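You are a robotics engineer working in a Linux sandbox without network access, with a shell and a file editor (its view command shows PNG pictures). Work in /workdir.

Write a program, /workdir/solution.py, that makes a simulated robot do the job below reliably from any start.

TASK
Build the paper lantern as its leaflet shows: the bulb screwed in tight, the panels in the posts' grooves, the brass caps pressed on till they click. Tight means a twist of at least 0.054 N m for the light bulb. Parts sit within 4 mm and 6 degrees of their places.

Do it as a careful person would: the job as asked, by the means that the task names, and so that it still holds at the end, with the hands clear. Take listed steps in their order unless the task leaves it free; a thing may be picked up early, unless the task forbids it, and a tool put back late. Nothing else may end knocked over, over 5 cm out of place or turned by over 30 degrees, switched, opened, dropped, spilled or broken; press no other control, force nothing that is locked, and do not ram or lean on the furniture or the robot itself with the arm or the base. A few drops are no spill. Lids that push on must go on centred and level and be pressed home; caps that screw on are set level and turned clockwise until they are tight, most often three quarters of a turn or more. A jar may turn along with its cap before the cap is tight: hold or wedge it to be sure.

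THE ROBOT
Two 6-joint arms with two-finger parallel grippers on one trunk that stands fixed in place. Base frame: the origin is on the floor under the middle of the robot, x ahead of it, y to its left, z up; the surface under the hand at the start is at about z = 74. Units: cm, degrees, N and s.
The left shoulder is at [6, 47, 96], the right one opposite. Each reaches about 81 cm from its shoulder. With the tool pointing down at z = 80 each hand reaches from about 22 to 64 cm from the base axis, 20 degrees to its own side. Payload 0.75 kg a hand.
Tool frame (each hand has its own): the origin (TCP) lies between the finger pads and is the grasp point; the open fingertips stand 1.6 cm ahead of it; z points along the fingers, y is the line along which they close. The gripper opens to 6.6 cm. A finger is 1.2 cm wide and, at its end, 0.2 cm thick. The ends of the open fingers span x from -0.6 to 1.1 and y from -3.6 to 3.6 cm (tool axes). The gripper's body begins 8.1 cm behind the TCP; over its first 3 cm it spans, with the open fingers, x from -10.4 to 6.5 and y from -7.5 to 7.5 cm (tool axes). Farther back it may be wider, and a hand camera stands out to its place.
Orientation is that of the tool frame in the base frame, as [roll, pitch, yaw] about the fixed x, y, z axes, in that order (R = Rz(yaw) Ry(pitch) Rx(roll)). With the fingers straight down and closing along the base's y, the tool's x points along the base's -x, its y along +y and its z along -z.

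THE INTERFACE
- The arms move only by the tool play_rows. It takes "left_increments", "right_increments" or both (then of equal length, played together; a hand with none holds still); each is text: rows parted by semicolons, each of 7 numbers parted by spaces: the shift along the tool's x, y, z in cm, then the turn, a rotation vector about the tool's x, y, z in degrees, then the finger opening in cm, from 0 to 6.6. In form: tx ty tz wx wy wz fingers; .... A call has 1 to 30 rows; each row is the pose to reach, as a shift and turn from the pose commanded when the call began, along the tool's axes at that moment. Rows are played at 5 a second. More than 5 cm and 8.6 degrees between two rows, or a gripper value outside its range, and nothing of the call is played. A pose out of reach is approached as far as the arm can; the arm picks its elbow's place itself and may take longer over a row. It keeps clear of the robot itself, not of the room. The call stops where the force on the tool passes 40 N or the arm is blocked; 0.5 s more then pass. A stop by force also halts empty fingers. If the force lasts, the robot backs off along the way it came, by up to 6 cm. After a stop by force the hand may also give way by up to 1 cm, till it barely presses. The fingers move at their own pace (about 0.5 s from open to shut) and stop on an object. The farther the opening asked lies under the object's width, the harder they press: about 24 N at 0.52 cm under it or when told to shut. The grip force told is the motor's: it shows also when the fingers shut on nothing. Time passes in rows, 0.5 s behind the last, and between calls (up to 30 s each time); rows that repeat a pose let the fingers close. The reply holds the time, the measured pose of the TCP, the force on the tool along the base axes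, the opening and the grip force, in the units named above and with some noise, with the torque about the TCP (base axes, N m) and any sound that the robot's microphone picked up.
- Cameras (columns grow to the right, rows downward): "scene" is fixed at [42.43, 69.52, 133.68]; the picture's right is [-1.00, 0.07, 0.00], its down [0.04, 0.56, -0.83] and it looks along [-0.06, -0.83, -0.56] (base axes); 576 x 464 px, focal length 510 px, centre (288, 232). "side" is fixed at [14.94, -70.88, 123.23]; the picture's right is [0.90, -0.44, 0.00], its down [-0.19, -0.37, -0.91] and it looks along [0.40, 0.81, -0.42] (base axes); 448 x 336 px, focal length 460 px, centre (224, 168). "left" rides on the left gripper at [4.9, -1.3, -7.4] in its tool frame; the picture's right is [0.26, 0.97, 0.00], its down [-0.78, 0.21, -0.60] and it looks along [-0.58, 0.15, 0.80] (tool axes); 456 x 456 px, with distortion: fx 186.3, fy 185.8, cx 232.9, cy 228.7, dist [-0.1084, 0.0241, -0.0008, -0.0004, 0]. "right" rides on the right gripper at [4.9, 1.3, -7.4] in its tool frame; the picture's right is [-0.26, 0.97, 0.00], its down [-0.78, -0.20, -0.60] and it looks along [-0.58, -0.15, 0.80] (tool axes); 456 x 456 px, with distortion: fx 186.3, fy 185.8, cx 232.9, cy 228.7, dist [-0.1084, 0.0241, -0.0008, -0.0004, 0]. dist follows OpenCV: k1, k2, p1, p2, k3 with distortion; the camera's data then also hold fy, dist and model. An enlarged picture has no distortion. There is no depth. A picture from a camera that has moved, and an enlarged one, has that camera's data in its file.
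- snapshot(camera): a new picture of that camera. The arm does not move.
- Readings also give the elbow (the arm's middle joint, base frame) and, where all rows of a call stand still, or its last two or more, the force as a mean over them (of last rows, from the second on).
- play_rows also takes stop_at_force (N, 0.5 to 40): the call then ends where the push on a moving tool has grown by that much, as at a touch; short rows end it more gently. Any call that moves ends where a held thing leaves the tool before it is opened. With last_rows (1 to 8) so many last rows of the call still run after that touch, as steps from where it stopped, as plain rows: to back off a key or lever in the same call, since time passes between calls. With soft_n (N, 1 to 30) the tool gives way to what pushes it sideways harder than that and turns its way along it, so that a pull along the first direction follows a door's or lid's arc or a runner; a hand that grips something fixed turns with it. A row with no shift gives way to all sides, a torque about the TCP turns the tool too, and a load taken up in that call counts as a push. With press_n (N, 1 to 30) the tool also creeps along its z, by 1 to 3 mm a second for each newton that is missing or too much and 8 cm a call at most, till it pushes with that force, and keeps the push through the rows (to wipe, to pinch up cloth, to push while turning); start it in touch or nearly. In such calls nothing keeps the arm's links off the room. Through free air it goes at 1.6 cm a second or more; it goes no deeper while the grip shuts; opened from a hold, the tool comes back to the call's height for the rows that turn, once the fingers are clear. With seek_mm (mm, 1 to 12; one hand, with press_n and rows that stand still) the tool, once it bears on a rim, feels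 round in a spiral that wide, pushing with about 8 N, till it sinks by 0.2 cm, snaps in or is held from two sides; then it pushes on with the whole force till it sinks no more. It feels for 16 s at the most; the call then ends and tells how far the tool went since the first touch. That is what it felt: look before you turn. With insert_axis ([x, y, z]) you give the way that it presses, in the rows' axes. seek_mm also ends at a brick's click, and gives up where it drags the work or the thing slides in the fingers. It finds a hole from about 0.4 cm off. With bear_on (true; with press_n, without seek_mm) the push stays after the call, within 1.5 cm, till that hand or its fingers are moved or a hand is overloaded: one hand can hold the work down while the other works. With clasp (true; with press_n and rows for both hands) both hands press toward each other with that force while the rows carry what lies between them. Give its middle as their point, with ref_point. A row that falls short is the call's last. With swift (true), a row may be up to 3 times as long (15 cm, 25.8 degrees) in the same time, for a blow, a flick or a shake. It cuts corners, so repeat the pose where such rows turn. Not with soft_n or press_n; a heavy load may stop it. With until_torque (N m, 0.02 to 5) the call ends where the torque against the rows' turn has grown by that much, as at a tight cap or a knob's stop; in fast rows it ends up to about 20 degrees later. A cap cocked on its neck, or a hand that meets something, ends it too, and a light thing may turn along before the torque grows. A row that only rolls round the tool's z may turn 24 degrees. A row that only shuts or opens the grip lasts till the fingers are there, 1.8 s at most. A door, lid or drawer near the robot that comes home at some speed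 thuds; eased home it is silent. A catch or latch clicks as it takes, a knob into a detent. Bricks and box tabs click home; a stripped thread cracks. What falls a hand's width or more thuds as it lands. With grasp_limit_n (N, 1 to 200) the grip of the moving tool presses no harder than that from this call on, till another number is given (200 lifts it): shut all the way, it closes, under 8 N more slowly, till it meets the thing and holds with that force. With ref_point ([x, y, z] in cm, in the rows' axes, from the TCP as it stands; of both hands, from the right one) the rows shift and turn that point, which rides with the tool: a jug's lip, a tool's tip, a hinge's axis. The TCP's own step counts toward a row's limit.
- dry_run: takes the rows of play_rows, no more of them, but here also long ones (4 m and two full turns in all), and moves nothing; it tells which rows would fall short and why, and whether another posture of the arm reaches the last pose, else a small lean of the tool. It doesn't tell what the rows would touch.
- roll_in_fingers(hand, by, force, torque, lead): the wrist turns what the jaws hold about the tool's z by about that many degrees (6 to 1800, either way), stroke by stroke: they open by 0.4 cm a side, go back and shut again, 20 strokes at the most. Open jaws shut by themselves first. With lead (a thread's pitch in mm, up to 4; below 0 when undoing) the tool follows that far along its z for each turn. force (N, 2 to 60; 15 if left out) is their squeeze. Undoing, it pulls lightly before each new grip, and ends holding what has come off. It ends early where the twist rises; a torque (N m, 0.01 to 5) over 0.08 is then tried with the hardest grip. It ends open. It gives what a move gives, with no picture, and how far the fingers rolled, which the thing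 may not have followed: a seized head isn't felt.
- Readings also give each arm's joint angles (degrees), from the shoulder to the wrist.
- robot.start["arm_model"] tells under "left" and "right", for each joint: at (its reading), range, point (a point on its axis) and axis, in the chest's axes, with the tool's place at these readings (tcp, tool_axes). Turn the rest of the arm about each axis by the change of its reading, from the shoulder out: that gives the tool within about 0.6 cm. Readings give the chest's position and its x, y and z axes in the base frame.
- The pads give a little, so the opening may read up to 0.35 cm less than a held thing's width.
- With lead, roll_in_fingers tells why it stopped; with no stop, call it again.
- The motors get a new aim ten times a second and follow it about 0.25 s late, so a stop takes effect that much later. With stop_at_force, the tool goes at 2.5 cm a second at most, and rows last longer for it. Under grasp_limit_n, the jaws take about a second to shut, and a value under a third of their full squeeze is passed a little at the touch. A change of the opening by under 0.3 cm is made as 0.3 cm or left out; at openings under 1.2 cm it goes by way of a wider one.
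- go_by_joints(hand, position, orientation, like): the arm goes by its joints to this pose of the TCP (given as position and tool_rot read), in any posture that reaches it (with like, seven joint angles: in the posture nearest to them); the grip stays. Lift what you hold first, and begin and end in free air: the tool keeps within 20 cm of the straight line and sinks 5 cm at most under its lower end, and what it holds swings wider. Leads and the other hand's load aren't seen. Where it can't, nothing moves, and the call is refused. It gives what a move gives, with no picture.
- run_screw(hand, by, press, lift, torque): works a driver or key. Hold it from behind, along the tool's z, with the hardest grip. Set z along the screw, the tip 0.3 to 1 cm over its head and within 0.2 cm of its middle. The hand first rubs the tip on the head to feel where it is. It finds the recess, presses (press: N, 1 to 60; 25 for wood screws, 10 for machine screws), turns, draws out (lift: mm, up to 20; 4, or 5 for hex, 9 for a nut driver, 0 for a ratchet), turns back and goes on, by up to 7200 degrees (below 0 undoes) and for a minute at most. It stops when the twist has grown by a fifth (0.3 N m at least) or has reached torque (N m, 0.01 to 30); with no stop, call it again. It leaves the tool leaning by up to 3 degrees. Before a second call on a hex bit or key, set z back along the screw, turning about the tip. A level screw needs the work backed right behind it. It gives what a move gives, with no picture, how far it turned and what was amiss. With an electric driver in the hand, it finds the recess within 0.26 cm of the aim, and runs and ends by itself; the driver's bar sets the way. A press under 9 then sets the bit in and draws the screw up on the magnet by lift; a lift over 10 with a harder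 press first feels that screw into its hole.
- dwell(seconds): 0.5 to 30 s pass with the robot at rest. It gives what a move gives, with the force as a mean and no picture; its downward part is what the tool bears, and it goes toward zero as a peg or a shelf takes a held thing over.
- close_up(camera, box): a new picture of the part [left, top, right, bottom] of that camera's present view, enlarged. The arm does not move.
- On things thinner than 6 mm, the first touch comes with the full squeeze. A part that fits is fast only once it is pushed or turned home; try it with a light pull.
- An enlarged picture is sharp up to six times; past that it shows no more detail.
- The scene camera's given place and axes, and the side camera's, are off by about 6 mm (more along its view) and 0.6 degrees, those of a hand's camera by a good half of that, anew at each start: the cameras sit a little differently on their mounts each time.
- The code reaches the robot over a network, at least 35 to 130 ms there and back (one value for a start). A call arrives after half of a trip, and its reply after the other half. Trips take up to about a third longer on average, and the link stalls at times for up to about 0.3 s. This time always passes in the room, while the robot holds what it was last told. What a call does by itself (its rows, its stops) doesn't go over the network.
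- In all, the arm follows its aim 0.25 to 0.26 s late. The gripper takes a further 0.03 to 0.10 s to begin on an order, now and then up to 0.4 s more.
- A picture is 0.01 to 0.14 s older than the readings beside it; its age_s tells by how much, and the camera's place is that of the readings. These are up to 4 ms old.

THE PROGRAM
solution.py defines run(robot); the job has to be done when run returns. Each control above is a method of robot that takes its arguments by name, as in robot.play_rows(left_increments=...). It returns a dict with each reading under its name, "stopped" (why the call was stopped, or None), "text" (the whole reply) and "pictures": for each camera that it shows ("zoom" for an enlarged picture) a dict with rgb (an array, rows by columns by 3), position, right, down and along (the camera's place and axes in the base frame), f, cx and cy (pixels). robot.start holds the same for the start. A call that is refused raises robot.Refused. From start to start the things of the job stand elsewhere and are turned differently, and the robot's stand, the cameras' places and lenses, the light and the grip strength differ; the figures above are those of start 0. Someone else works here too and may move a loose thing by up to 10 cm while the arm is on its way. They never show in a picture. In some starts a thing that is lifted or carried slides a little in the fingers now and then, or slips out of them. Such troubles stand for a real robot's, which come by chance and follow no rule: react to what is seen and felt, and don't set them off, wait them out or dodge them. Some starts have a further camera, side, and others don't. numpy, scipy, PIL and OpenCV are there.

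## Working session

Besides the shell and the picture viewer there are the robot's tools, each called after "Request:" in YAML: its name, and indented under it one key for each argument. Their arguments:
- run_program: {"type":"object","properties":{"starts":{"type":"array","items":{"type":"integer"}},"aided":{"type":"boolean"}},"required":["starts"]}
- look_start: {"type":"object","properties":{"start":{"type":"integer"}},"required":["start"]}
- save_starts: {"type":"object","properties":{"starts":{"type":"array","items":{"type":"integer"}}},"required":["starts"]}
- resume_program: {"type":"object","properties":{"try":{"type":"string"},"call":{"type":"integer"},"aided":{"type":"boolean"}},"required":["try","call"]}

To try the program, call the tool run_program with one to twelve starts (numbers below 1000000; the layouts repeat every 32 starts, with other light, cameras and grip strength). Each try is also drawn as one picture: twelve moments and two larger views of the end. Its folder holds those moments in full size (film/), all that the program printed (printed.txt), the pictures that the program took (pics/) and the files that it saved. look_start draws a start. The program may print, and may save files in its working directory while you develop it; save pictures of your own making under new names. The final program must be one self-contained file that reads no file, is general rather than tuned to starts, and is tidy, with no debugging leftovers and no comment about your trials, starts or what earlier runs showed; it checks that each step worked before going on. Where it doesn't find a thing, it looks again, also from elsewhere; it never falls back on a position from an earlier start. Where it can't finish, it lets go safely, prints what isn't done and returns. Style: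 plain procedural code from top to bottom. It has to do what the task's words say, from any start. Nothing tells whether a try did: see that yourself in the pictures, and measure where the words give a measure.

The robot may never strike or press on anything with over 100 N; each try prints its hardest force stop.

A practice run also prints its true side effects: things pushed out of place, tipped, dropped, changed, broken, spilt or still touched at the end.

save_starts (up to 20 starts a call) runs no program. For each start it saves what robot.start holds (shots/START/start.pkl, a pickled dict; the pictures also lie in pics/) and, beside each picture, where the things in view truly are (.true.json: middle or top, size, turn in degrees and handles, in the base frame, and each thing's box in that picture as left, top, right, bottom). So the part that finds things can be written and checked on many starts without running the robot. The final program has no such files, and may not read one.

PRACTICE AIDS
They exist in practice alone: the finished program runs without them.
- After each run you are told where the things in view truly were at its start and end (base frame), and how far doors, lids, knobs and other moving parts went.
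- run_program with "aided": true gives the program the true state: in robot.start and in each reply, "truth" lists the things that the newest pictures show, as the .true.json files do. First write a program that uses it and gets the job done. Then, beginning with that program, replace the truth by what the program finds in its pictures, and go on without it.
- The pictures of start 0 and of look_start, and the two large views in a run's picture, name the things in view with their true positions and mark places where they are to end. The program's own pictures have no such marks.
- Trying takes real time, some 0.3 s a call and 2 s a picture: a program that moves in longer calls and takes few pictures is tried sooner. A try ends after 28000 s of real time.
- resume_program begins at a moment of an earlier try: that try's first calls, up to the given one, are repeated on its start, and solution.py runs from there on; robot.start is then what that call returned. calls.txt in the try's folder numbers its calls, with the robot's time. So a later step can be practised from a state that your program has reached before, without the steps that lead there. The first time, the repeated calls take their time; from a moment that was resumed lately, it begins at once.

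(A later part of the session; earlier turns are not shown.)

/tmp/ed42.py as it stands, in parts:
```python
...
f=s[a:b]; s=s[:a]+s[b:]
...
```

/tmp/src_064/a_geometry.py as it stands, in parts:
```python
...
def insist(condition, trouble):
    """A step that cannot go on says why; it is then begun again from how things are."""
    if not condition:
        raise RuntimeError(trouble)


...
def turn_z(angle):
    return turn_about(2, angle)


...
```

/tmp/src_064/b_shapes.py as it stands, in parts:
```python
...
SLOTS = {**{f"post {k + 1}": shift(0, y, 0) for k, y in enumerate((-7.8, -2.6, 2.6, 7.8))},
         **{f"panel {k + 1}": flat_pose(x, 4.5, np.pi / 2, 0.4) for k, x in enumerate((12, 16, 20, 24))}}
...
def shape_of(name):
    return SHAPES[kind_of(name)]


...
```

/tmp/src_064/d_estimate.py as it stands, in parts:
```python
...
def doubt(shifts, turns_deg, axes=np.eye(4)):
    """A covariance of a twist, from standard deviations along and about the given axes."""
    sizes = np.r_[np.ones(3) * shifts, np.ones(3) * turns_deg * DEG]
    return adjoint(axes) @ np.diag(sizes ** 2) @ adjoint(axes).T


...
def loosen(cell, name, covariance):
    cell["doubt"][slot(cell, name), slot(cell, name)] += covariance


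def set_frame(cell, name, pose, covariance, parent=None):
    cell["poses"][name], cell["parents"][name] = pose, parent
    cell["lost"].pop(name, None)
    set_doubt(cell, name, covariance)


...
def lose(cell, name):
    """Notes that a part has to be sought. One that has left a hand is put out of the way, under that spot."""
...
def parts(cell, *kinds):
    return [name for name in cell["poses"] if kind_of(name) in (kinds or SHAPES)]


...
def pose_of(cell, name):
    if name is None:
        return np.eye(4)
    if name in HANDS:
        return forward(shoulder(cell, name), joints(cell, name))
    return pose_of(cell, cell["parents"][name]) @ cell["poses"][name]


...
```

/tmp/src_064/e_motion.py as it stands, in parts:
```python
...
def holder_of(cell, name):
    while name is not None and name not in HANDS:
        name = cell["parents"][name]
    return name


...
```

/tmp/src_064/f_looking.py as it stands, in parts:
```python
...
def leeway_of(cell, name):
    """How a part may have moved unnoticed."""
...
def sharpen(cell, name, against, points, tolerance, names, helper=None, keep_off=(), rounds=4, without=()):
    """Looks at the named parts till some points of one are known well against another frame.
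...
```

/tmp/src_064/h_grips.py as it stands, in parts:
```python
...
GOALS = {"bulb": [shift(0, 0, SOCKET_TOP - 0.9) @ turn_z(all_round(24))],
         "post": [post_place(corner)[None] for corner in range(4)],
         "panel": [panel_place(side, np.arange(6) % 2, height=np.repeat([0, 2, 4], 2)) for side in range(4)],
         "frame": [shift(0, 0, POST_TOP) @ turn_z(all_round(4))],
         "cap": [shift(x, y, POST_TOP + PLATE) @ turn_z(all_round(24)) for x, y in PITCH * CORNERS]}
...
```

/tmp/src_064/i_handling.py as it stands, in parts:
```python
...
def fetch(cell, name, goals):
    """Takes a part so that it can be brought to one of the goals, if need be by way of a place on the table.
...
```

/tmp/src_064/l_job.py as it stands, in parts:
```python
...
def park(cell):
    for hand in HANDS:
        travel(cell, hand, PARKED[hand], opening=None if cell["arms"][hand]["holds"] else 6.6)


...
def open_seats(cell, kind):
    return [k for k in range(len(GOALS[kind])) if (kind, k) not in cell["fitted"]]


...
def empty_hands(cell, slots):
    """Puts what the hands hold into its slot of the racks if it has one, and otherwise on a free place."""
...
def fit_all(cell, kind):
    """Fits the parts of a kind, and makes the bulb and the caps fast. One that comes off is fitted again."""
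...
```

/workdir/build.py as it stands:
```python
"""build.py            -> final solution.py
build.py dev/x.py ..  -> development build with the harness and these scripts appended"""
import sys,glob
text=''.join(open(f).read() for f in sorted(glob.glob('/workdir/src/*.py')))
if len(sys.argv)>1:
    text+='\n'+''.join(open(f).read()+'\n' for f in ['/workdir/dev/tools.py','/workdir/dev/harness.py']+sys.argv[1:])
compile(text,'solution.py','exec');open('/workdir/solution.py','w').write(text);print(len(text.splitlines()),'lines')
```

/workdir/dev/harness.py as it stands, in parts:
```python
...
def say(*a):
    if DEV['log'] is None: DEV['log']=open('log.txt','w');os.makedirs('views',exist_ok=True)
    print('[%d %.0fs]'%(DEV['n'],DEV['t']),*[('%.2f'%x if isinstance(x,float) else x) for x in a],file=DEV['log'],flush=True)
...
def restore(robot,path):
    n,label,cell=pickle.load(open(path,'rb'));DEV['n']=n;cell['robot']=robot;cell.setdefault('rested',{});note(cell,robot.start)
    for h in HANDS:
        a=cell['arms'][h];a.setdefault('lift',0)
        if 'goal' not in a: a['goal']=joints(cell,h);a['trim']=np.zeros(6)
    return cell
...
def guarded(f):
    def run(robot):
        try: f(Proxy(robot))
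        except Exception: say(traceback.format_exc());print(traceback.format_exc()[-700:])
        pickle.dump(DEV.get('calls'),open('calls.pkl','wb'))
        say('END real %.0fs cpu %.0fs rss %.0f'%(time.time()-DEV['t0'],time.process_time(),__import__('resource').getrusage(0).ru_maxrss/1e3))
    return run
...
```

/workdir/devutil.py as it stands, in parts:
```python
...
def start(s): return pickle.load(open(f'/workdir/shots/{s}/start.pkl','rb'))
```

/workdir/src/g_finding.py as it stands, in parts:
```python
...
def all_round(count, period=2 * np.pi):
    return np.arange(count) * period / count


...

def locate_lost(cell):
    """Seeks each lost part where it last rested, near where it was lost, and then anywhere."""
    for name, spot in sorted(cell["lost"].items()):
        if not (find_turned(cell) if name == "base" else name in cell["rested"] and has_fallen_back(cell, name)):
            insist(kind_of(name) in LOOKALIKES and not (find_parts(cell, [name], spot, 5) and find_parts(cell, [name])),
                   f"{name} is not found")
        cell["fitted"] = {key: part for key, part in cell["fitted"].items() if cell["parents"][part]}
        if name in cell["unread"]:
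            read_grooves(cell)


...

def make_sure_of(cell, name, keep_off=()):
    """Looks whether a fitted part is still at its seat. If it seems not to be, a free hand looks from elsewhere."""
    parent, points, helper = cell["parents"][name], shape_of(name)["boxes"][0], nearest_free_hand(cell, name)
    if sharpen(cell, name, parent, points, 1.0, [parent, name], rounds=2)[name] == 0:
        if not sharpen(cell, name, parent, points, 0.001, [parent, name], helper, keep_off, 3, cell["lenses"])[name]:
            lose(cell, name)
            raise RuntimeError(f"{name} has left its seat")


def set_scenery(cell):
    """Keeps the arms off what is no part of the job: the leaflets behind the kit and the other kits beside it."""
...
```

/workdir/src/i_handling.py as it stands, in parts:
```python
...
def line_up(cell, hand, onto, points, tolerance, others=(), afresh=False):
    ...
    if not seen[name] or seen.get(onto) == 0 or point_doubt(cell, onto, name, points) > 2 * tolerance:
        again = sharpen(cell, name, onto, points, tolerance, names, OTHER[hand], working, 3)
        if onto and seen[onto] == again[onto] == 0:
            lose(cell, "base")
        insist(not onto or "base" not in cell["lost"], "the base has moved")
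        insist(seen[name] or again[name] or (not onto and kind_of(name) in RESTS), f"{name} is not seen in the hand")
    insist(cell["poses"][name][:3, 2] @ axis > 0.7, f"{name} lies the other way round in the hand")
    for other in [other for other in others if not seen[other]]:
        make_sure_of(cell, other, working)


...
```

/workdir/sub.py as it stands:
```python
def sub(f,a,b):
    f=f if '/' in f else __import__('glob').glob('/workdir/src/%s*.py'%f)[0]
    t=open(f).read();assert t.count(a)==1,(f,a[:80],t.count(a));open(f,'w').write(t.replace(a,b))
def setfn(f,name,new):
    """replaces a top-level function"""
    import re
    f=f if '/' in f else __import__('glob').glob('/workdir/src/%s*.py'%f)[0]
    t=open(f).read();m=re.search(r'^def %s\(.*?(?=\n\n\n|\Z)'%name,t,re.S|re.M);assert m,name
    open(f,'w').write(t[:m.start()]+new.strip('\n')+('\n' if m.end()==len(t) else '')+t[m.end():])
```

```bash
cd /workdir && cat > /tmp/ed.py <<'E'
from sub import *
setfn('g_','make_sure_of','''def make_sure_of(cell, name):
    """Looks whether a fitted part is still at its seat, and notes that it has to be sought if it is not."""
    parent = cell["parents"][name]
    loosen(cell, name, leeway_of(cell, name))
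    if sharpen(cell, name, parent, shape_of(name)["boxes"][0], 0.1, [parent, name], rounds=3)[name] == 0:
        lose(cell, name)
    insist(name not in cell["lost"], f"{name} is not seen at its seat")
''')
sub('i_','make_sure_of(cell, other, working)','make_sure_of(cell, other)')
E
PYTHONPATH=/workdir python3 /tmp/ed.py; ./lg 064_start192 | grep -B14 -A12 "does not get over" | cut -c1-170; echo; ./lg 064_start195 see | grep -B22 -A14 "not at its seat" | cut -c1-170; echo;  ./lg 064_start193 | grep -B12 -A8 "base is no longer" | cut -c1-170
```

```text
[462 850s]   -> ease_in mm [-0.3  0.4  0.4] deg [-0.3 -0.1  0. ] F [-0. -0. -0.] read [  8.4 -13.2   0.9]
[463 852s]   -> ease_in mm [-0.6  0.7  0.5] deg [-0.2  0.1 -0.2] F [-0. -0. -0.] read [ 0.6 -0.6  2.6]
[464 854s]   -> ease_in mm [ 0.8 -0.2  2.6] deg [-0.2  0.  -0.3] F [-0. -0. -1.] read [-1.6  1.2  7.4]
[464 854s] let_go left panel 1 [44.91  1.14 77.02] yaw 176.4 tilt 0.3 lean -34 az -3
[467 856s]   -> is_seated panel 1 2 True mm [ 0.9 -0.   0.2] deg [ 0.   0.1 -0.1]
[467 856s] CHECKPOINT fit_next 8
[467 856s] ===== fit_next panel
[467 856s] pick_up left panel 4 lean -50 az -91 at [-2.06  0.   11.87] [59.53 20.22 74.44] yaw 90.1 tilt 1.6
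[478 878s]    see 478 left panel 4 q0.19 n62 s0 REJECTED [-0.03 -0.02 -0.  ] [-0.  -0.1  0. ]
[478 878s]   -> line_up None sd 0.267 mm [598.  199.2 787.2] deg [-1.3  2.3 88.8]
[478 878s]   -> pick_up width 0.39
[482 881s]    see 482 left panel 4 q0.32 n48 s6 REJECTED [-0.04 -0.04 -0.23] [ 0.2 -1.1  0.1]
[486 889s]    see 486 right panel 4 q0.78 n326 s9 WIDER [-0.66  0.88 -0.43] [3.6 2.7 0.6]
[486 889s]   -> line_up base sd 0.074 mm [ 65.7 -38.8 180. ] deg [-13.2  12.2 102.9]
[490 896s] !! Trouble: panel 4 does not get over its place.
[491 898s] regrip left [30.48 -3.86 74.04] yaw 180.0 tilt 0.0 lean -32 az -1 -> lean -40 az 0
[497 914s]   -> line_up None sd 0.117 mm [310.9 -39.1 786. ] deg [ -6.1   1.  178.8]
[498 916s]   -> hover mm [ 0.1  1.2 -0.4] deg [ 0.  -0.  -0.1]
[499 918s]   -> ease_in mm [1.1 2.5 2. ] deg [ 0.5 -0.  -0.4] F [-0. -0. -1.] read [-0.3 -4.8  8.9]
[504 925s]   -> line_up None sd 0.119 mm [302.8 -41.3 786.7] deg [ -0.1  -0.  179.1]
[510 938s]   -> line_up base sd 0.095 mm [ 68.8 -28.9 189.9] deg [ -8.5   7.5 101.2]
[511 941s]   -> hover mm [ 0.1  0.1 -0.6] deg [-0.  -0.2 -0. ]
[512 943s]   -> ease_in mm [-0.7  0.9  1.5] deg [ 0.1 -0.   0. ] F [0. 0. 0.] read [ 14.9 -11.1   4.3]
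[514 953s]   -> ease_in mm [-0.8  3.   0.6] deg [ 0.5 -0.  -0.3] F [0. 0. 0.] read [-12.2   9.   -4.4]
[515 957s]   -> ease_in mm [-0.9  2.  -0.7] deg [ 0.1 -0.1 -0.1] F [0. 0. 0.] read [-12.1   7.6  -4.8]
[517 970s]   -> ease_in mm [ 0.2  0.6 -1.1] deg [-0.1 -0.2 -0.2] F [0. 0. 0.] read [-12.8   8.1  -4.4]
[519 970s]   -> line_up base sd 0.038 mm [ 54.1   0.2 149.8] deg [ 0.2 -0.1 89.3]

[319 562s]   -> ease_in mm [ 4.8  0.9 -4.8] deg [ 0.1 -1.   0.3] F [ 0.28 -0.29 -1.5 ] read [-1.2 -2.2  1.4]
[320 563s]   -> ease_in mm [ 2.5  0.3 -3.6] deg [ 0.2 -0.4  0.2] F [-0.  -0.  -1.5] read [1.1 0.7 3.6]
[321 564s]   -> ease_in mm [1.3 0.  0.7] deg [ 0.4 -0.3  0.1] F [-0. -0. -3.] read [-0.8 -2.8  7.3]
[322 564s]    see 322 right base q0.82 n272 s1  [ 0.07 -0.03 -0.01] [-0.1  0.   0.1]
[322 564s]    see 322 right post 1 q0.70 n279 s1  [-0.03 -0.11  0.04] [-0.7 -0.1 -0.3]
[322 564s]   -> line_up base sd 0.138 mm [-56.1  53.7   9.3] deg [ -0.6  -0.1 -90.2]
[322 564s] let_go right post 1 [35.01  6.76 74.9 ] yaw -91.0 tilt 0.5 lean 31 az 89
[325 567s]    see 325 right base q0.71 n221 s2 WIDER [-0.65 -0.03  0.12] [ 0.1 -0.1  0.5]
[325 567s]    see 325 right post 1 q0.75 n248 s22 WIDER [ 0.08  0.5  -0.09] [-0.4 -1.   0.1]
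[326 567s]    see 326 scene base q0.60 n280 s4  [ 0.4   0.31 -0.2 ] [ 0.1 -0.1 -0.6]
[326 567s]    see 326 scene post 1 q0.85 n64 s7 WIDER [ 0.19 -0.2   0.03] [ 2.8 -1.4 -0.8]
[327 567s]    see 327 left base q0.60 n181 s3  [-0.04  0.1   0.  ] [-0.  -0.1 -0.1]
[327 567s]    see 327 left post 1 q0.73 n313 s19  [0.25 0.18 0.13] [-2.7  1.1 -1. ]
[328 567s]    see 328 right base q0.75 n197 s2  [-0.03  0.02  0.  ] [0.  0.  0.1]
[328 567s]    see 328 right post 1 q0.75 n251 s5  [ 0.09  0.53 -0.06] [-0.4 -0.8 -0.8]
[331 578s]    see 331 right base q0.41 n253 s3 REJECTED [ 0.12 -0.02  0.19] [ 0.1 -0.1 -0.1]
[331 578s]    see 331 right post 1 q0.75 n233 s7  [-0.11 -0.1  -0.03] [0.  1.1 0.7]
[332 578s]    see 332 scene base q0.63 n404 s1  [0.01 0.   0.01] [ 0.1 -0.  -0.1]
[332 578s]    see 332 scene post 1 q0.64 n278 s14 WIDER [ 0.35 -0.29 -0.02] [-0.1  0.1 -0.2]
[333 578s]    see 333 left base q0.64 n186 s1  [-0.02  0.03  0.01] [ 0. -0. -0.]
[333 578s]    see 333 left post 1 q0.76 n321 s8  [0.17 0.2  0.16] [ 0.3 -0.3 -0.7]
[333 578s]   -> is_seated post 1 1 False mm [4.6 4.3 1. ] deg [-0.   0.1 -1.1]
[333 578s] !! Trouble: post 1 is not at its seat.
[333 578s] pick_up right post 1 lean 30 az 88 at [-0.26  0.    9.65] [34.95  6.35 74.88] yaw -91.8 tilt 0.2
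[335 584s]    see 335 right post 1 q0.69 n413 s4 WIDER [-0.19  0.12  0.09] [-0.5 -2.2  0.8]
[340 590s]    see 340 right post 1 q0.67 n349 s1  [-0.25  0.14 -0.14] [ 0.9  1.9 -0.3]
[340 590s]   -> line_up None sd 0.212 mm [349.8  66.3 791.9] deg [  0.2  -0.3 -91.3]
[340 590s]   -> pick_up width 1.50
[343 594s]    see 343 right base q0.71 n227 s2  [-0.12 -0.13 -0.11] [-0.1  0.1 -0.1]
[343 594s]    see 343 right post 1 q0.69 n301 s0  [-0.01 -0.01 -0.  ] [-0.   0.3 -0.1]
[344 594s]    see 344 scene base q0.65 n341 s1  [ 0.05  0.05 -0.  ] [ 0. -0.  0.]
[344 594s]    see 344 scene post 1 q0.35 n94 s1 REJECTED [-0.   -0.01  0.02] [-0.   0.   0.6]
[344 594s]   -> line_up base sd 0.056 mm [-50.2  57.7  41. ] deg [  9.    0.2 -90.2]
[345 595s]   -> hover mm [ 0.1 -0.3 -0.2] deg [0.1 0.1 0.1]
[346 597s]   -> ease_in mm [-0.1  1.7  4.8] deg [0.5 0.4 0.2] F [-0.57 -0.56 -1.2 ] read [3.7 5.3 1.4]
[347 600s]   -> ease_in mm [-2.3  0.   5. ] deg [0.2 0.5 0.3] F [-0.29 -0.28 -1.5 ] read [-4.  -7.1  5.2]
[348 601s]   -> ease_in mm [ 0.3 -0.8 -1.8] deg [-0.4 -0.3  0.2] F [0. 0. 0.] read [ 0.7  1.6 -5. ]

[94 197s] slide_base [ 54.1  -17.59  74.05] yaw 3.0 tilt 0.0 -> [ 45.44 -12.89  74.05] yaw -0.0 tilt 0.0
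[101 208s]   -> ease_in mm [-0.5 -0.2 -0.3] deg [-0.  -0.1 -0.1] F [0. 0. 0.] read [  5.3   3.7 -10. ]
[102 208s]   -> watch_base 0.77 [ 54.03 -17.62  74.06] yaw 3.0 tilt 0.2
[103 210s]   -> ease_in mm [ 6.9 -6.2  1.6] deg [ 0.2 -0.5  0.1] F [0. 0. 0.] read [13.8  6.8 -8.2]
[104 210s]   -> watch_base 0.72 [ 50.55 -16.08  74.09] yaw 14.1 tilt 0.5
[105 213s]   -> ease_in mm [ 8.5 -9.   1.2] deg [-0.2 -0.6  0.3] F [0. 0. 0.] read [11.5  5.4 -7. ]
[106 213s]   -> watch_base 0.68 [ 47.87 -14.74  74.08] yaw 10.0 tilt 0.2
[107 216s]   -> ease_in mm [ 5.9 -4.4  1.1] deg [-0.  -0.6  0.2] F [0. 0. 0.] read [ 8.6  3.8 -9.2]
[108 216s]    see 108 right base q0.69 n322 s2 WIDER [ 0.08 -0.54 -0.09] [0.  0.8 7.4]
[108 216s]   -> watch_base 0.69 [ 45.55 -13.39  74.07] yaw 7.6 tilt 0.2
[109 219s]    reply play_rows stopped in row 7 (right hand): the held thing left the tool; the commanded pose is now the measured one
[110 219s] lose base
[110 219s] !! Trouble: base is no longer in the hand.
[113 222s]    see 113 right base q0.14 n230 s3 REJECTED [ 0.58 -0.4   0.82] [-0.2  1.  -3.3]
[113 222s]    see 113 right base q0.17 n190 s2 REJECTED [ 0.72 -0.94  0.07] [ 0.3 -0.3  4.9]
[113 222s]    see 113 right base q0.27 n177 s5 REJECTED [ 0.49 -1.49 -0.42] [-1.2 -0.2  7.4]
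[113 222s]    see 113 right base q0.82 n189 s3 REJECTED [ 0.07 -1.24  0.04] [-0.   0.5  6.9]
[113 222s]    see 113 right base q0.82 n189 s3 REJECTED [-0.25 -1.21  0.04] [ 0.   0.5 -8.1]
[113 222s]    see 113 right base q0.20 n186 s4 REJECTED [-0.1  -0.72 -0.4 ] [-1.  -1.4 -1.1]
[114 222s]    see 114 scene base q0.22 n334 s2 REJECTED [0.5  0.27 1.21] [-0.3 -0.3 -0. ]
[114 222s]    see 114 scene base q0.22 n307 s2 REJECTED [0.54 0.34 1.35] [ 0.5 -0.2 -1.4]
```

```bash
cd /workdir && cat > dev/e16.py <<'E'
_run=run
exec(open('/workdir/dev/s_full.py').read())
def go(robot):
    t=robot.start['time_s']
    d,n=min((abs(float(m[2])-t),(os.path.dirname(f),int(m[1]))) for f in glob.glob('/workdir/runs/064_start*/log.txt') if f[-11:-8] in ('193','187','200') for m in re.finditer(r'\[(\d+) (\d+)s\] CHECKPOINT',open(f).read()))[1]
    cell=restore(robot,d+'/cp_%04d.pkl'%n);say(d,n)
    def b(cell,done):
        set_scenery(cell)
        if len(cell['fitted'])==5:
            name=list(cell['fitted'].values())[-1];was=cell['poses'][name]
            hand,_=fetch(cell,name,pose_of(cell,'racks')@SLOTS[name]@turn_z(all_round(4)))
            empty_hands(cell,SLOTS if d[-3:]=='187' else {});park(cell);set_frame(cell,name,was,doubt(.03,.5),'base')
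        for kind in GOALS:
            if open_seats(cell,kind): fit_all(cell,kind)
            done.append(kind)
    globals().update(build=b,start_cell=lambda r:cell);_run(robot)
run=guarded(go)
E
python3 build.py dev/e16.py; grep -h "CHECKPOINT fit_next 5" runs/064_start187/log.txt runs/064_start200/log.txt
```

```text
3345 lines
[267 530s] CHECKPOINT fit_next 5
[320 569s] CHECKPOINT fit_next 5
```

Request:
resume_program:
  try: "064_start193"
  call: 579

```text
start 193: the program ran to its end; ended at 1346 s after 288 calls; force stops 3, the hardest at 40 N; side effects: none; picture: runs/065_start193/film.png
truly, at the start (base frame, cm): lantern base middle [54.1, -18.1, 76.4], turned -177.0 degrees; lantern post middle [35.5, 3.3, 82.8], turned -90.0 degrees; lantern post middle [35.5, -1.9, 82.8], turned 90.0 degrees; lantern post middle [35.5, -7.1, 82.8], turned 0.0 degrees; lantern post middle [35.5, -12.3, 82.8], turned -90.0 degrees; paper panel middle [47.3, 0.0, 81.1], turned -90.0 degrees; paper panel middle [51.7, 0.0, 81.1], turned -90.0 degrees; paper panel middle [55.3, 0.0, 81.1], turned -90.0 degrees; paper panel middle [59.7, 0.0, 81.1], turned -90.0 degrees; lantern top frame middle [55.1, -36.9, 76.3], turned -112.0 degrees; light bulb middle [31.8, -36.8, 75.5], turned 71.0 degrees; brass post cap middle [43.0, -27.9, 74.8], turned -53.0 degrees; brass post cap middle [41.8, 6.1, 74.8], turned 105.0 degrees; brass post cap middle [38.3, -30.0, 74.8], turned -10.0 degrees; brass post cap middle [37.3, -18.5, 74.8], turned -93.0 degrees; yellow valve middle [36.6, -49.3, 78.2], turned -90.0 degrees
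truly, at the end (base frame, cm): lantern base middle [44.7, -14.6, 76.4], turned 179.0 degrees; lantern post middle [39.2, -19.9, 83.6], turned -1.0 degrees; lantern post middle [50.0, -20.2, 83.6], turned 88.0 degrees; lantern post middle [39.4, -9.1, 83.6], turned -92.0 degrees; lantern post middle [50.2, -9.4, 83.6], turned 178.0 degrees; paper panel middle [44.6, -20.0, 83.5], turned 178.0 degrees; paper panel middle [44.8, -9.2, 83.5], turned 178.0 degrees; paper panel middle [39.3, -14.4, 83.5], turned -91.0 degrees; paper panel middle [50.1, -14.8, 83.5], turned -91.0 degrees; lantern top frame middle [44.7, -14.7, 92.6], turned 179.0 degrees; light bulb middle [44.7, -14.6, 80.7], turned -100.0 degrees; brass post cap middle [50.2, -9.4, 92.7], turned 148.0 degrees; brass post cap middle [39.3, -9.0, 92.7], turned -178.0 degrees; brass post cap middle [50.0, -20.2, 92.7], turned -120.0 degrees; brass post cap middle [39.2, -19.9, 92.7], turned -60.0 degrees; carousel column middle [33.5, 43.0, 77.6], turned 90.0 degrees
Trouble: cap 3 is not where it was.
The lantern is built.
```

```bash
cd /workdir && ./lg 065_start193 | grep -v "REJECTED" | cut -c1-200 | awk '/press tips/{l=$0;n++;next} {if(n){print n" x "l;n=0} print}' | cut -c1-190 | head -110; grep -E "heard|cap_gap" runs/064_start193/log.txt | cut -c1-150
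```

```text
== /workdir/runs/065_start193/log.txt
[579 0s] /workdir/runs/064_start193 579
[579 0s] ===== fit_next cap
[579 0s] pick_up left cap 3 lean -22 az -61 at [-0.79  0.    1.91] [42.12  5.47 74.85] yaw 106.4 tilt 92.3
[582 1000s] lose cap 3
[582 1000s] !! Trouble: cap 3 is not where it was.
[584 1000s]   -> examine left camera cap 3 [38.93 13.08] True [39.43 12.29 74.86] yaw 116.1 tilt 90.2
[584 1000s] pick_up right cap 3 lean -40 az 41 at [-0.53  0.84  1.3 ] [39.43 12.29 74.86] yaw 116.1 tilt 90.2
[595 1027s]   -> line_up None sd 0.167 mm [395.2 122.6 787.5] deg [-74.9  46.7 104.3]
[595 1027s]   -> pick_up width 2.73
[595 1027s] put_down right [ 41.87 -41.08  74.94] yaw 60.0 tilt 90.0
[598 1040s]   -> line_up None sd 0.119 mm [ 418.9 -409.2  796.7] deg [-47.2  81.1  45.8]
[599 1042s]   -> hover mm [ 0.3 -0.2  2.8] deg [ 0.1 -0.4 -0.3]
[600 1043s]   -> ease_in mm [1.2 0.6 1.7] deg [ 0.3 -0.5 -0. ] F [-0. -0. -1.] read [-5.  -1.8  8.1]
[600 1043s] let_go right cap 3 [ 41.9  -40.9   75.14] yaw 59.7 tilt 89.5 lean -44 az -37
[603 1047s] pick_up right cap 3 lean 41 az -123 at [-0.92  0.    1.68] [ 41.8  -41.19  74.93] yaw 56.7 tilt 90.8
[613 1067s]   -> line_up None sd 0.101 mm [ 418.1 -412.3  792.4] deg [-44.2  81.7  45. ]
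[613 1067s]   -> pick_up width 1.58
[617 1080s]   -> line_up frame sd 0.025 mm [-54.3  53.9  37.2] deg [ 0.   1.3 15.4]
[621 1084s]   -> hover mm [-0.1 -0.5  0.3] deg [-0.2 -0.2 -0.2]
[622 1086s]   -> ease_in mm [-1.6  0.5 -2. ] deg [ 0.4  0.3 -0.2] F [-0.  -0.  -1.5] read [0.4 0.6 2.2]
[623 1086s]   -> line_up frame sd 0.063 mm [-56.5  54.2  13.9] deg [ 1.1 -0.2 14.5]
[623 1086s] let_go right cap 3 [39.17 -8.48 91.76] yaw 13.5 tilt 0.9 lean -51 az 14
[626 1089s]   -> is_seated cap 3 1 True mm [0.6 1.6 2.4] deg [-0.9 -0.5 14.9]
[626 1089s] CHECKPOINT fit_next 14
[626 1089s] ===== press_caps
[626 1089s]   -> pressing_pose right opening 0.76 x [-0.5  -0.87 -0.  ] y [-0.87  0.5   0.  ] z [ 0.  0. -1.]
1 x [634 1103s]   press tips mm [ 0.9  1.1 -1.2] [39.43 -8.43 94.  ] F [-0.01  0.02 -1.5 ] read [0.9 1.4 5.6] w 0.79 0.40
[635 1105s]    reply play_rows heard: snap
2 x [636 1106s]   press tips mm [1.3 2.1 2. ] [39.48 -8.33 94.31] F [0. 0. 0.] read [-0.2  0.6 -3.2] w 0.81 0.10
[640 1108s]   -> cap_gap cap 4 gap mm 0.15 sd 0.017 snaps 1
[642 1108s]   -> cap_gap cap 2 gap mm 0.17 sd 0.024 snaps 1
[644 1108s]   -> cap_gap cap 1 gap mm 0.60 sd 0.017 snaps 1
[647 1116s]   -> cap_gap cap 3 gap mm 0.21 sd 0.018 snaps 1
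[647 1116s]   -> pressing_pose right opening 0.79 x [-0.5  -0.87 -0.  ] y [-0.87  0.5   0.  ] z [ 0.  0. -1.]
10 x [662 1136s]   press tips mm [ 1.1  0.9 -4.6] [ 50.13 -19.71  93.55] F [ -0.  -0. -29.] read [ 6.6  3.6 35.3] w 0.99 12.20
[663 1137s]    reply play_rows stopped in row 1 (right hand): the force on the tool passed its limit at 40 N (the readings are from after the stop); the commanded pose is now the measured on
2 x [665 1139s]   press tips mm [-0.3 -1.1  1.3] [ 49.98 -19.79  94.13] F [0. 0. 0.] read [9.7 6.2 3. ] w 0.79 0.00
[669 1141s]   -> cap_gap cap 4 gap mm 0.22 sd 0.018 snaps 1
[671 1141s]   -> cap_gap cap 2 gap mm 0.39 sd 0.023 snaps 1
[673 1141s]   -> cap_gap cap 1 gap mm 0.46 sd 0.019 snaps 1
[675 1141s]   -> cap_gap cap 3 gap mm 0.11 sd 0.021 snaps 1
[675 1141s]   -> pressing_pose right opening 0.80 x [ 0.71 -0.71 -0.  ] y [-0.7  -0.7  -0.13] z [ 0.09  0.09 -0.99]
2 x [682 1158s]   press tips mm [-2.5 -1.  -3.2] [49.9  -8.99 93.67] F [-0. -0. -5.] read [-4.6 -4.6  4.4] w 1.06 9.90
[683 1159s]    reply play_rows stopped in row 2 (right hand): the held thing left the tool; the commanded pose is now the measured one
2 x [685 1160s]   press tips mm [ 0.2 -0.5 -1.3] [50.17 -8.94 93.86] F [0. 0. 0.] read [12.7 10.8  1.6] w 0.90 0.50
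[689 1163s]   -> cap_gap cap 4 gap mm 0.20 sd 0.019 snaps 1
[692 1173s]   -> cap_gap cap 2 gap mm 0.34 sd 0.025 snaps 1
[694 1173s]   -> cap_gap cap 1 gap mm 0.38 sd 0.020 snaps 1
[695 1173s]   -> cap_gap cap 3 gap mm 0.10 sd 0.024 snaps 1
[695 1173s]   -> pressing_pose right opening 0.68 x [-0.26 -0.97 -0.  ] y [-0.97  0.26  0.  ] z [ 0.  0. -1.]
10 x [710 1195s]   press tips mm [ 0.6  0.6 -3.5] [ 39.28 -19.39  93.67] F [ -0.  -0. -29.] read [ 3.4  3.9 38.6] w 0.88 13.10
[711 1196s]    reply play_rows stopped in row 1 (right hand): the force on the tool passed its limit at 40 N (the readings are from after the stop); the commanded pose is now the measured on
[712 1197s]    reply go_by_joints stopped (right hand): the held thing left the tool; the commanded pose is now the measured one
2 x [713 1198s]   press tips mm [0.3 1.5 1.3] [ 39.19 -19.29  94.15] F [0. 0. 0.] read [ 5.6  4.8 -0.7] w 0.59 0.00
[717 1201s]   -> cap_gap cap 4 gap mm 0.18 sd 0.021 snaps 1
[719 1201s]   -> cap_gap cap 2 gap mm 0.17 sd 0.023 snaps 1
[721 1201s]   -> cap_gap cap 1 gap mm 0.43 sd 0.021 snaps 1
[723 1201s]   -> cap_gap cap 3 gap mm 0.16 sd 0.022 snaps 1
[723 1201s]   -> pressing_pose right opening 0.67 x [-0.87 -0.5  -0.  ] y [-0.5   0.87  0.  ] z [ 0.  0. -1.]
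11 x [740 1223s]   press tips mm [-1.1 -4.6 -3.4] [ 49.92 -19.69  93.68] F [ -0.  -0. -32.] read [-4.2 -1.5 30.9] w 0.84 13.30
[741 1225s]    reply play_rows stopped in row 7 (right hand): the held thing left the tool; the commanded pose is now the measured one
1 x [742 1226s]   press tips mm [1.5 1.5 2.1] [ 50.06 -19.51  94.23] F [0. 0. 0.] read [5.1 1.8 1.2] w 0.64 0.10
[746 1229s]   -> cap_gap cap 4 gap mm 0.27 sd 0.022 snaps 1
[748 1229s]   -> cap_gap cap 2 gap mm -0.07 sd 0.023 snaps 1
[750 1229s]   -> cap_gap cap 1 gap mm 0.43 sd 0.019 snaps 1
[752 1236s]   -> cap_gap cap 3 gap mm -0.53 sd 0.024 snaps 1
[752 1236s]   -> pressing_pose right opening 0.74 x [-0.97  0.26 -0.  ] y [0.26 0.97 0.  ] z [ 0. -0. -1.]
11 x [768 1254s]   press tips mm [-2.1 -5.3 -4.7] [ 39.13 -19.42  93.53] F [ -0.  -0. -32.] read [-7.2 -5.8 27.3] w 1.06 20.20
[769 1257s]    reply play_rows stopped in row 5 (right hand): the held thing left the tool; the commanded pose is now the measured one
1 x [770 1257s]   press tips mm [1.9 1.6 1.7] [ 39.31 -19.17  94.17] F [0. 0. 0.] read [-1.3 -1.4 -1.7] w 0.81 0.20
[774 1260s]   -> cap_gap cap 4 gap mm 0.25 sd 0.020 snaps 1
[776 1260s]   -> cap_gap cap 2 gap mm 0.13 sd 0.023 snaps 1
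[778 1260s]   -> cap_gap cap 1 gap mm 0.42 sd 0.021 snaps 1
[780 1260s]   -> cap_gap cap 3 gap mm 0.11 sd 0.021 snaps 1
[780 1260s]   -> pressing_pose right opening 0.78 x [-0.5   0.87 -0.  ] y [0.86 0.5  0.13] z [ 0.11  0.07 -0.99]
12 x [798 1285s]   press tips mm [ 0.8 -1.7  1.2] [50.13 -9.04 94.08] F [0. 0. 0.] read [10.   8.   2.6] w 0.81 0.00
[803 1290s]   -> cap_gap cap 4 gap mm 0.20 sd 0.022 snaps 1
[805 1290s]   -> cap_gap cap 2 gap mm 0.30 sd 0.022 snaps 1
[807 1290s]   -> cap_gap cap 1 gap mm 0.58 sd 0.021 snaps 1
[809 1290s]   -> cap_gap cap 3 gap mm 0.12 sd 0.022 snaps 1
[809 1290s]   -> pressing_pose right opening 0.74 x [ 0.5  -0.87 -0.  ] y [-0.87 -0.5   0.  ] z [-0.  0. -1.]
9 x [823 1312s]   press tips mm [-0.6 -1.   0.6] [39.39 -8.56 94.07] F [ -0.  -0. -26.] read [ 4.4  5.2 36.4] w 0.66 0.10
[824 1313s]    reply play_rows stopped in row 1 (right hand): the force on the tool passed its limit at 40 N (the readings are from after the stop); the commanded pose is now the measured on
2 x [826 1315s]   press tips mm [0.7 0.7 1.3] [39.48 -8.5  94.13] F [0. 0. 0.] read [1.3 1.4 5.1] w 0.68 0.00
[830 1318s]   -> cap_gap cap 4 gap mm 0.07 sd 0.025 snaps 1
[832 1318s]   -> cap_gap cap 2 gap mm 0.23 sd 0.022 snaps 1
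[834 1318s]   -> cap_gap cap 1 gap mm 0.41 sd 0.021 snaps 1
[837 1331s]   -> cap_gap cap 3 gap mm 0.55 sd 0.023 snaps 1
[837 1331s] CHECKPOINT press_caps 14
[839 1338s] ===== inspect_lantern
[839 1338s] make_sure_of post 1
[841 1338s] make_sure_of post 3
[843 1338s] make_sure_of post 2
[845 1338s] make_sure_of post 4
[847 1338s]    see 847 left post 4 q0.87 n86 s6 WIDER [-0.03 -0.02 -0.02] [-1.5  1.8 -4.3]
[848 1338s] make_sure_of panel 1
[850 1338s] make_sure_of panel 2
[852 1338s] make_sure_of panel 3
[854 1338s] make_sure_of panel 4
[856 1338s] make_sure_of frame
[857 1338s] make_sure_of cap 4
[859 1338s] make_sure_of cap 2
[861 1338s] make_sure_of cap 1
[863 1338s] make_sure_of cap 3
[865 1338s] ===== empty_hands 
[865 1338s] ===== empty_hands 
[867 1346s] !! The lantern is built.
[867 1346s] END real 1078s cpu 47s rss 267
[507 875s]    reply play_rows heard: snap
[513 887s]   -> cap_gap cap 4 gap mm 0.36 sd 0.024 snaps 1
[538 932s]    reply play_rows heard: snap
[544 937s]   -> cap_gap cap 2 gap mm -0.11 sd 0.023 snaps 2
[572 981s]    reply play_rows heard: snap | stopped in row 2 (right hand): the held thing left the tool; the commanded pose is now the measured one
[579 989s]   -> cap_gap cap 1 gap mm 0.06 sd 0.021 snaps 3
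```

```bash
cd /workdir && cat > /tmp/ed.py <<'E'
from sub import *
sub('l_','''    locate_lost(cell)
    if kind == "frame" and not holder_of(cell, kind):''','''    locate_lost(cell)
    for earlier in list(GOALS)[:list(GOALS).index(kind)]:
        insist(not open_seats(cell, earlier), f"a {earlier} has come off")
    if kind == "frame" and not holder_of(cell, kind):''')
E
PYTHONPATH=/workdir python3 /tmp/ed.py; python3 build.py dev/e16.py
```

```text
3347 lines
```

Request:
resume_program:
  try: "064_start187"
  call: 267

```text
start 187: the program ran to its end; ended at 671 s after 93 calls; force stops 0; side effects: none; picture: runs/066_start187/film.png
truly, at the start (base frame, cm): lantern base middle [49.7, 2.8, 76.4], turned 33.0 degrees; lantern post middle [30.5, 23.3, 82.8], turned -90.0 degrees; lantern post middle [30.5, 18.1, 82.8], turned 90.0 degrees; lantern post middle [30.5, 12.9, 82.8], turned 0.0 degrees; lantern post middle [30.5, 7.7, 82.8], turned -90.0 degrees; paper panel middle [42.3, 20.0, 81.1], turned -90.0 degrees; paper panel middle [46.7, 20.0, 81.1], turned -90.0 degrees; paper panel middle [50.3, 20.0, 81.1], turned -90.0 degrees; paper panel middle [54.7, 20.0, 81.1], turned -90.0 degrees; lantern top frame middle [49.2, -16.7, 76.3], turned 74.0 degrees; light bulb middle [35.2, -0.6, 75.5], turned -73.0 degrees; brass post cap middle [26.7, -8.5, 74.8], turned 174.0 degrees; brass post cap middle [35.7, 11.7, 74.8], turned -160.0 degrees; brass post cap middle [36.5, 23.5, 74.8], turned -16.0 degrees; brass post cap middle [37.6, -11.5, 74.8], turned -51.0 degrees; carousel platter middle [44.5, 41.5, 76.3], turned -90.0 degrees
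truly, at the end (base frame, cm): lantern base middle [46.1, 6.4, 76.4], turned -1.0 degrees; lantern post middle [40.6, 1.1, 83.6], turned -1.0 degrees; lantern post middle [51.4, 0.9, 83.6], turned 89.0 degrees; lantern post middle [51.6, 11.7, 83.6], turned 179.0 degrees; lantern post middle [30.4, 7.6, 82.8], turned 0.0 degrees; paper panel middle [42.3, 20.0, 81.1], turned -90.0 degrees; paper panel middle [46.7, 20.0, 81.1], turned -90.0 degrees; paper panel middle [50.3, 20.0, 81.1], turned -90.0 degrees; paper panel middle [54.7, 20.0, 81.1], turned -90.0 degrees; lantern top frame middle [49.2, -16.7, 76.3], turned 74.0 degrees; light bulb middle [46.1, 6.4, 80.7], turned -113.0 degrees; brass post cap middle [26.7, -8.5, 74.8], turned 174.0 degrees; brass post cap middle [35.7, 11.7, 74.8], turned -160.0 degrees; brass post cap middle [36.5, 23.5, 74.8], turned -16.0 degrees; brass post cap middle [37.6, -11.5, 74.8], turned -51.0 degrees; tube shield middle [31.6, -34.8, 78.3], turned 90.0 degrees
Trouble: post 1 is not seen at its seat.
Trouble: the grooves of the posts are not seen.
Trouble: a post has come off.
Trouble: a post has come off.
Trouble: a post has come off.
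Trouble: a post has come off.
Trouble: a post has come off.
Stopped: a step has failed again and again.
Not done: post, panel, frame, cap.
```

```bash
cd /workdir
python3 build.py dev/s_full.py && awk 'length>120' src/*.py | head; rm -rf /tmp/src_067; cp -r src /tmp/src_067
```

```text
3359 lines
```

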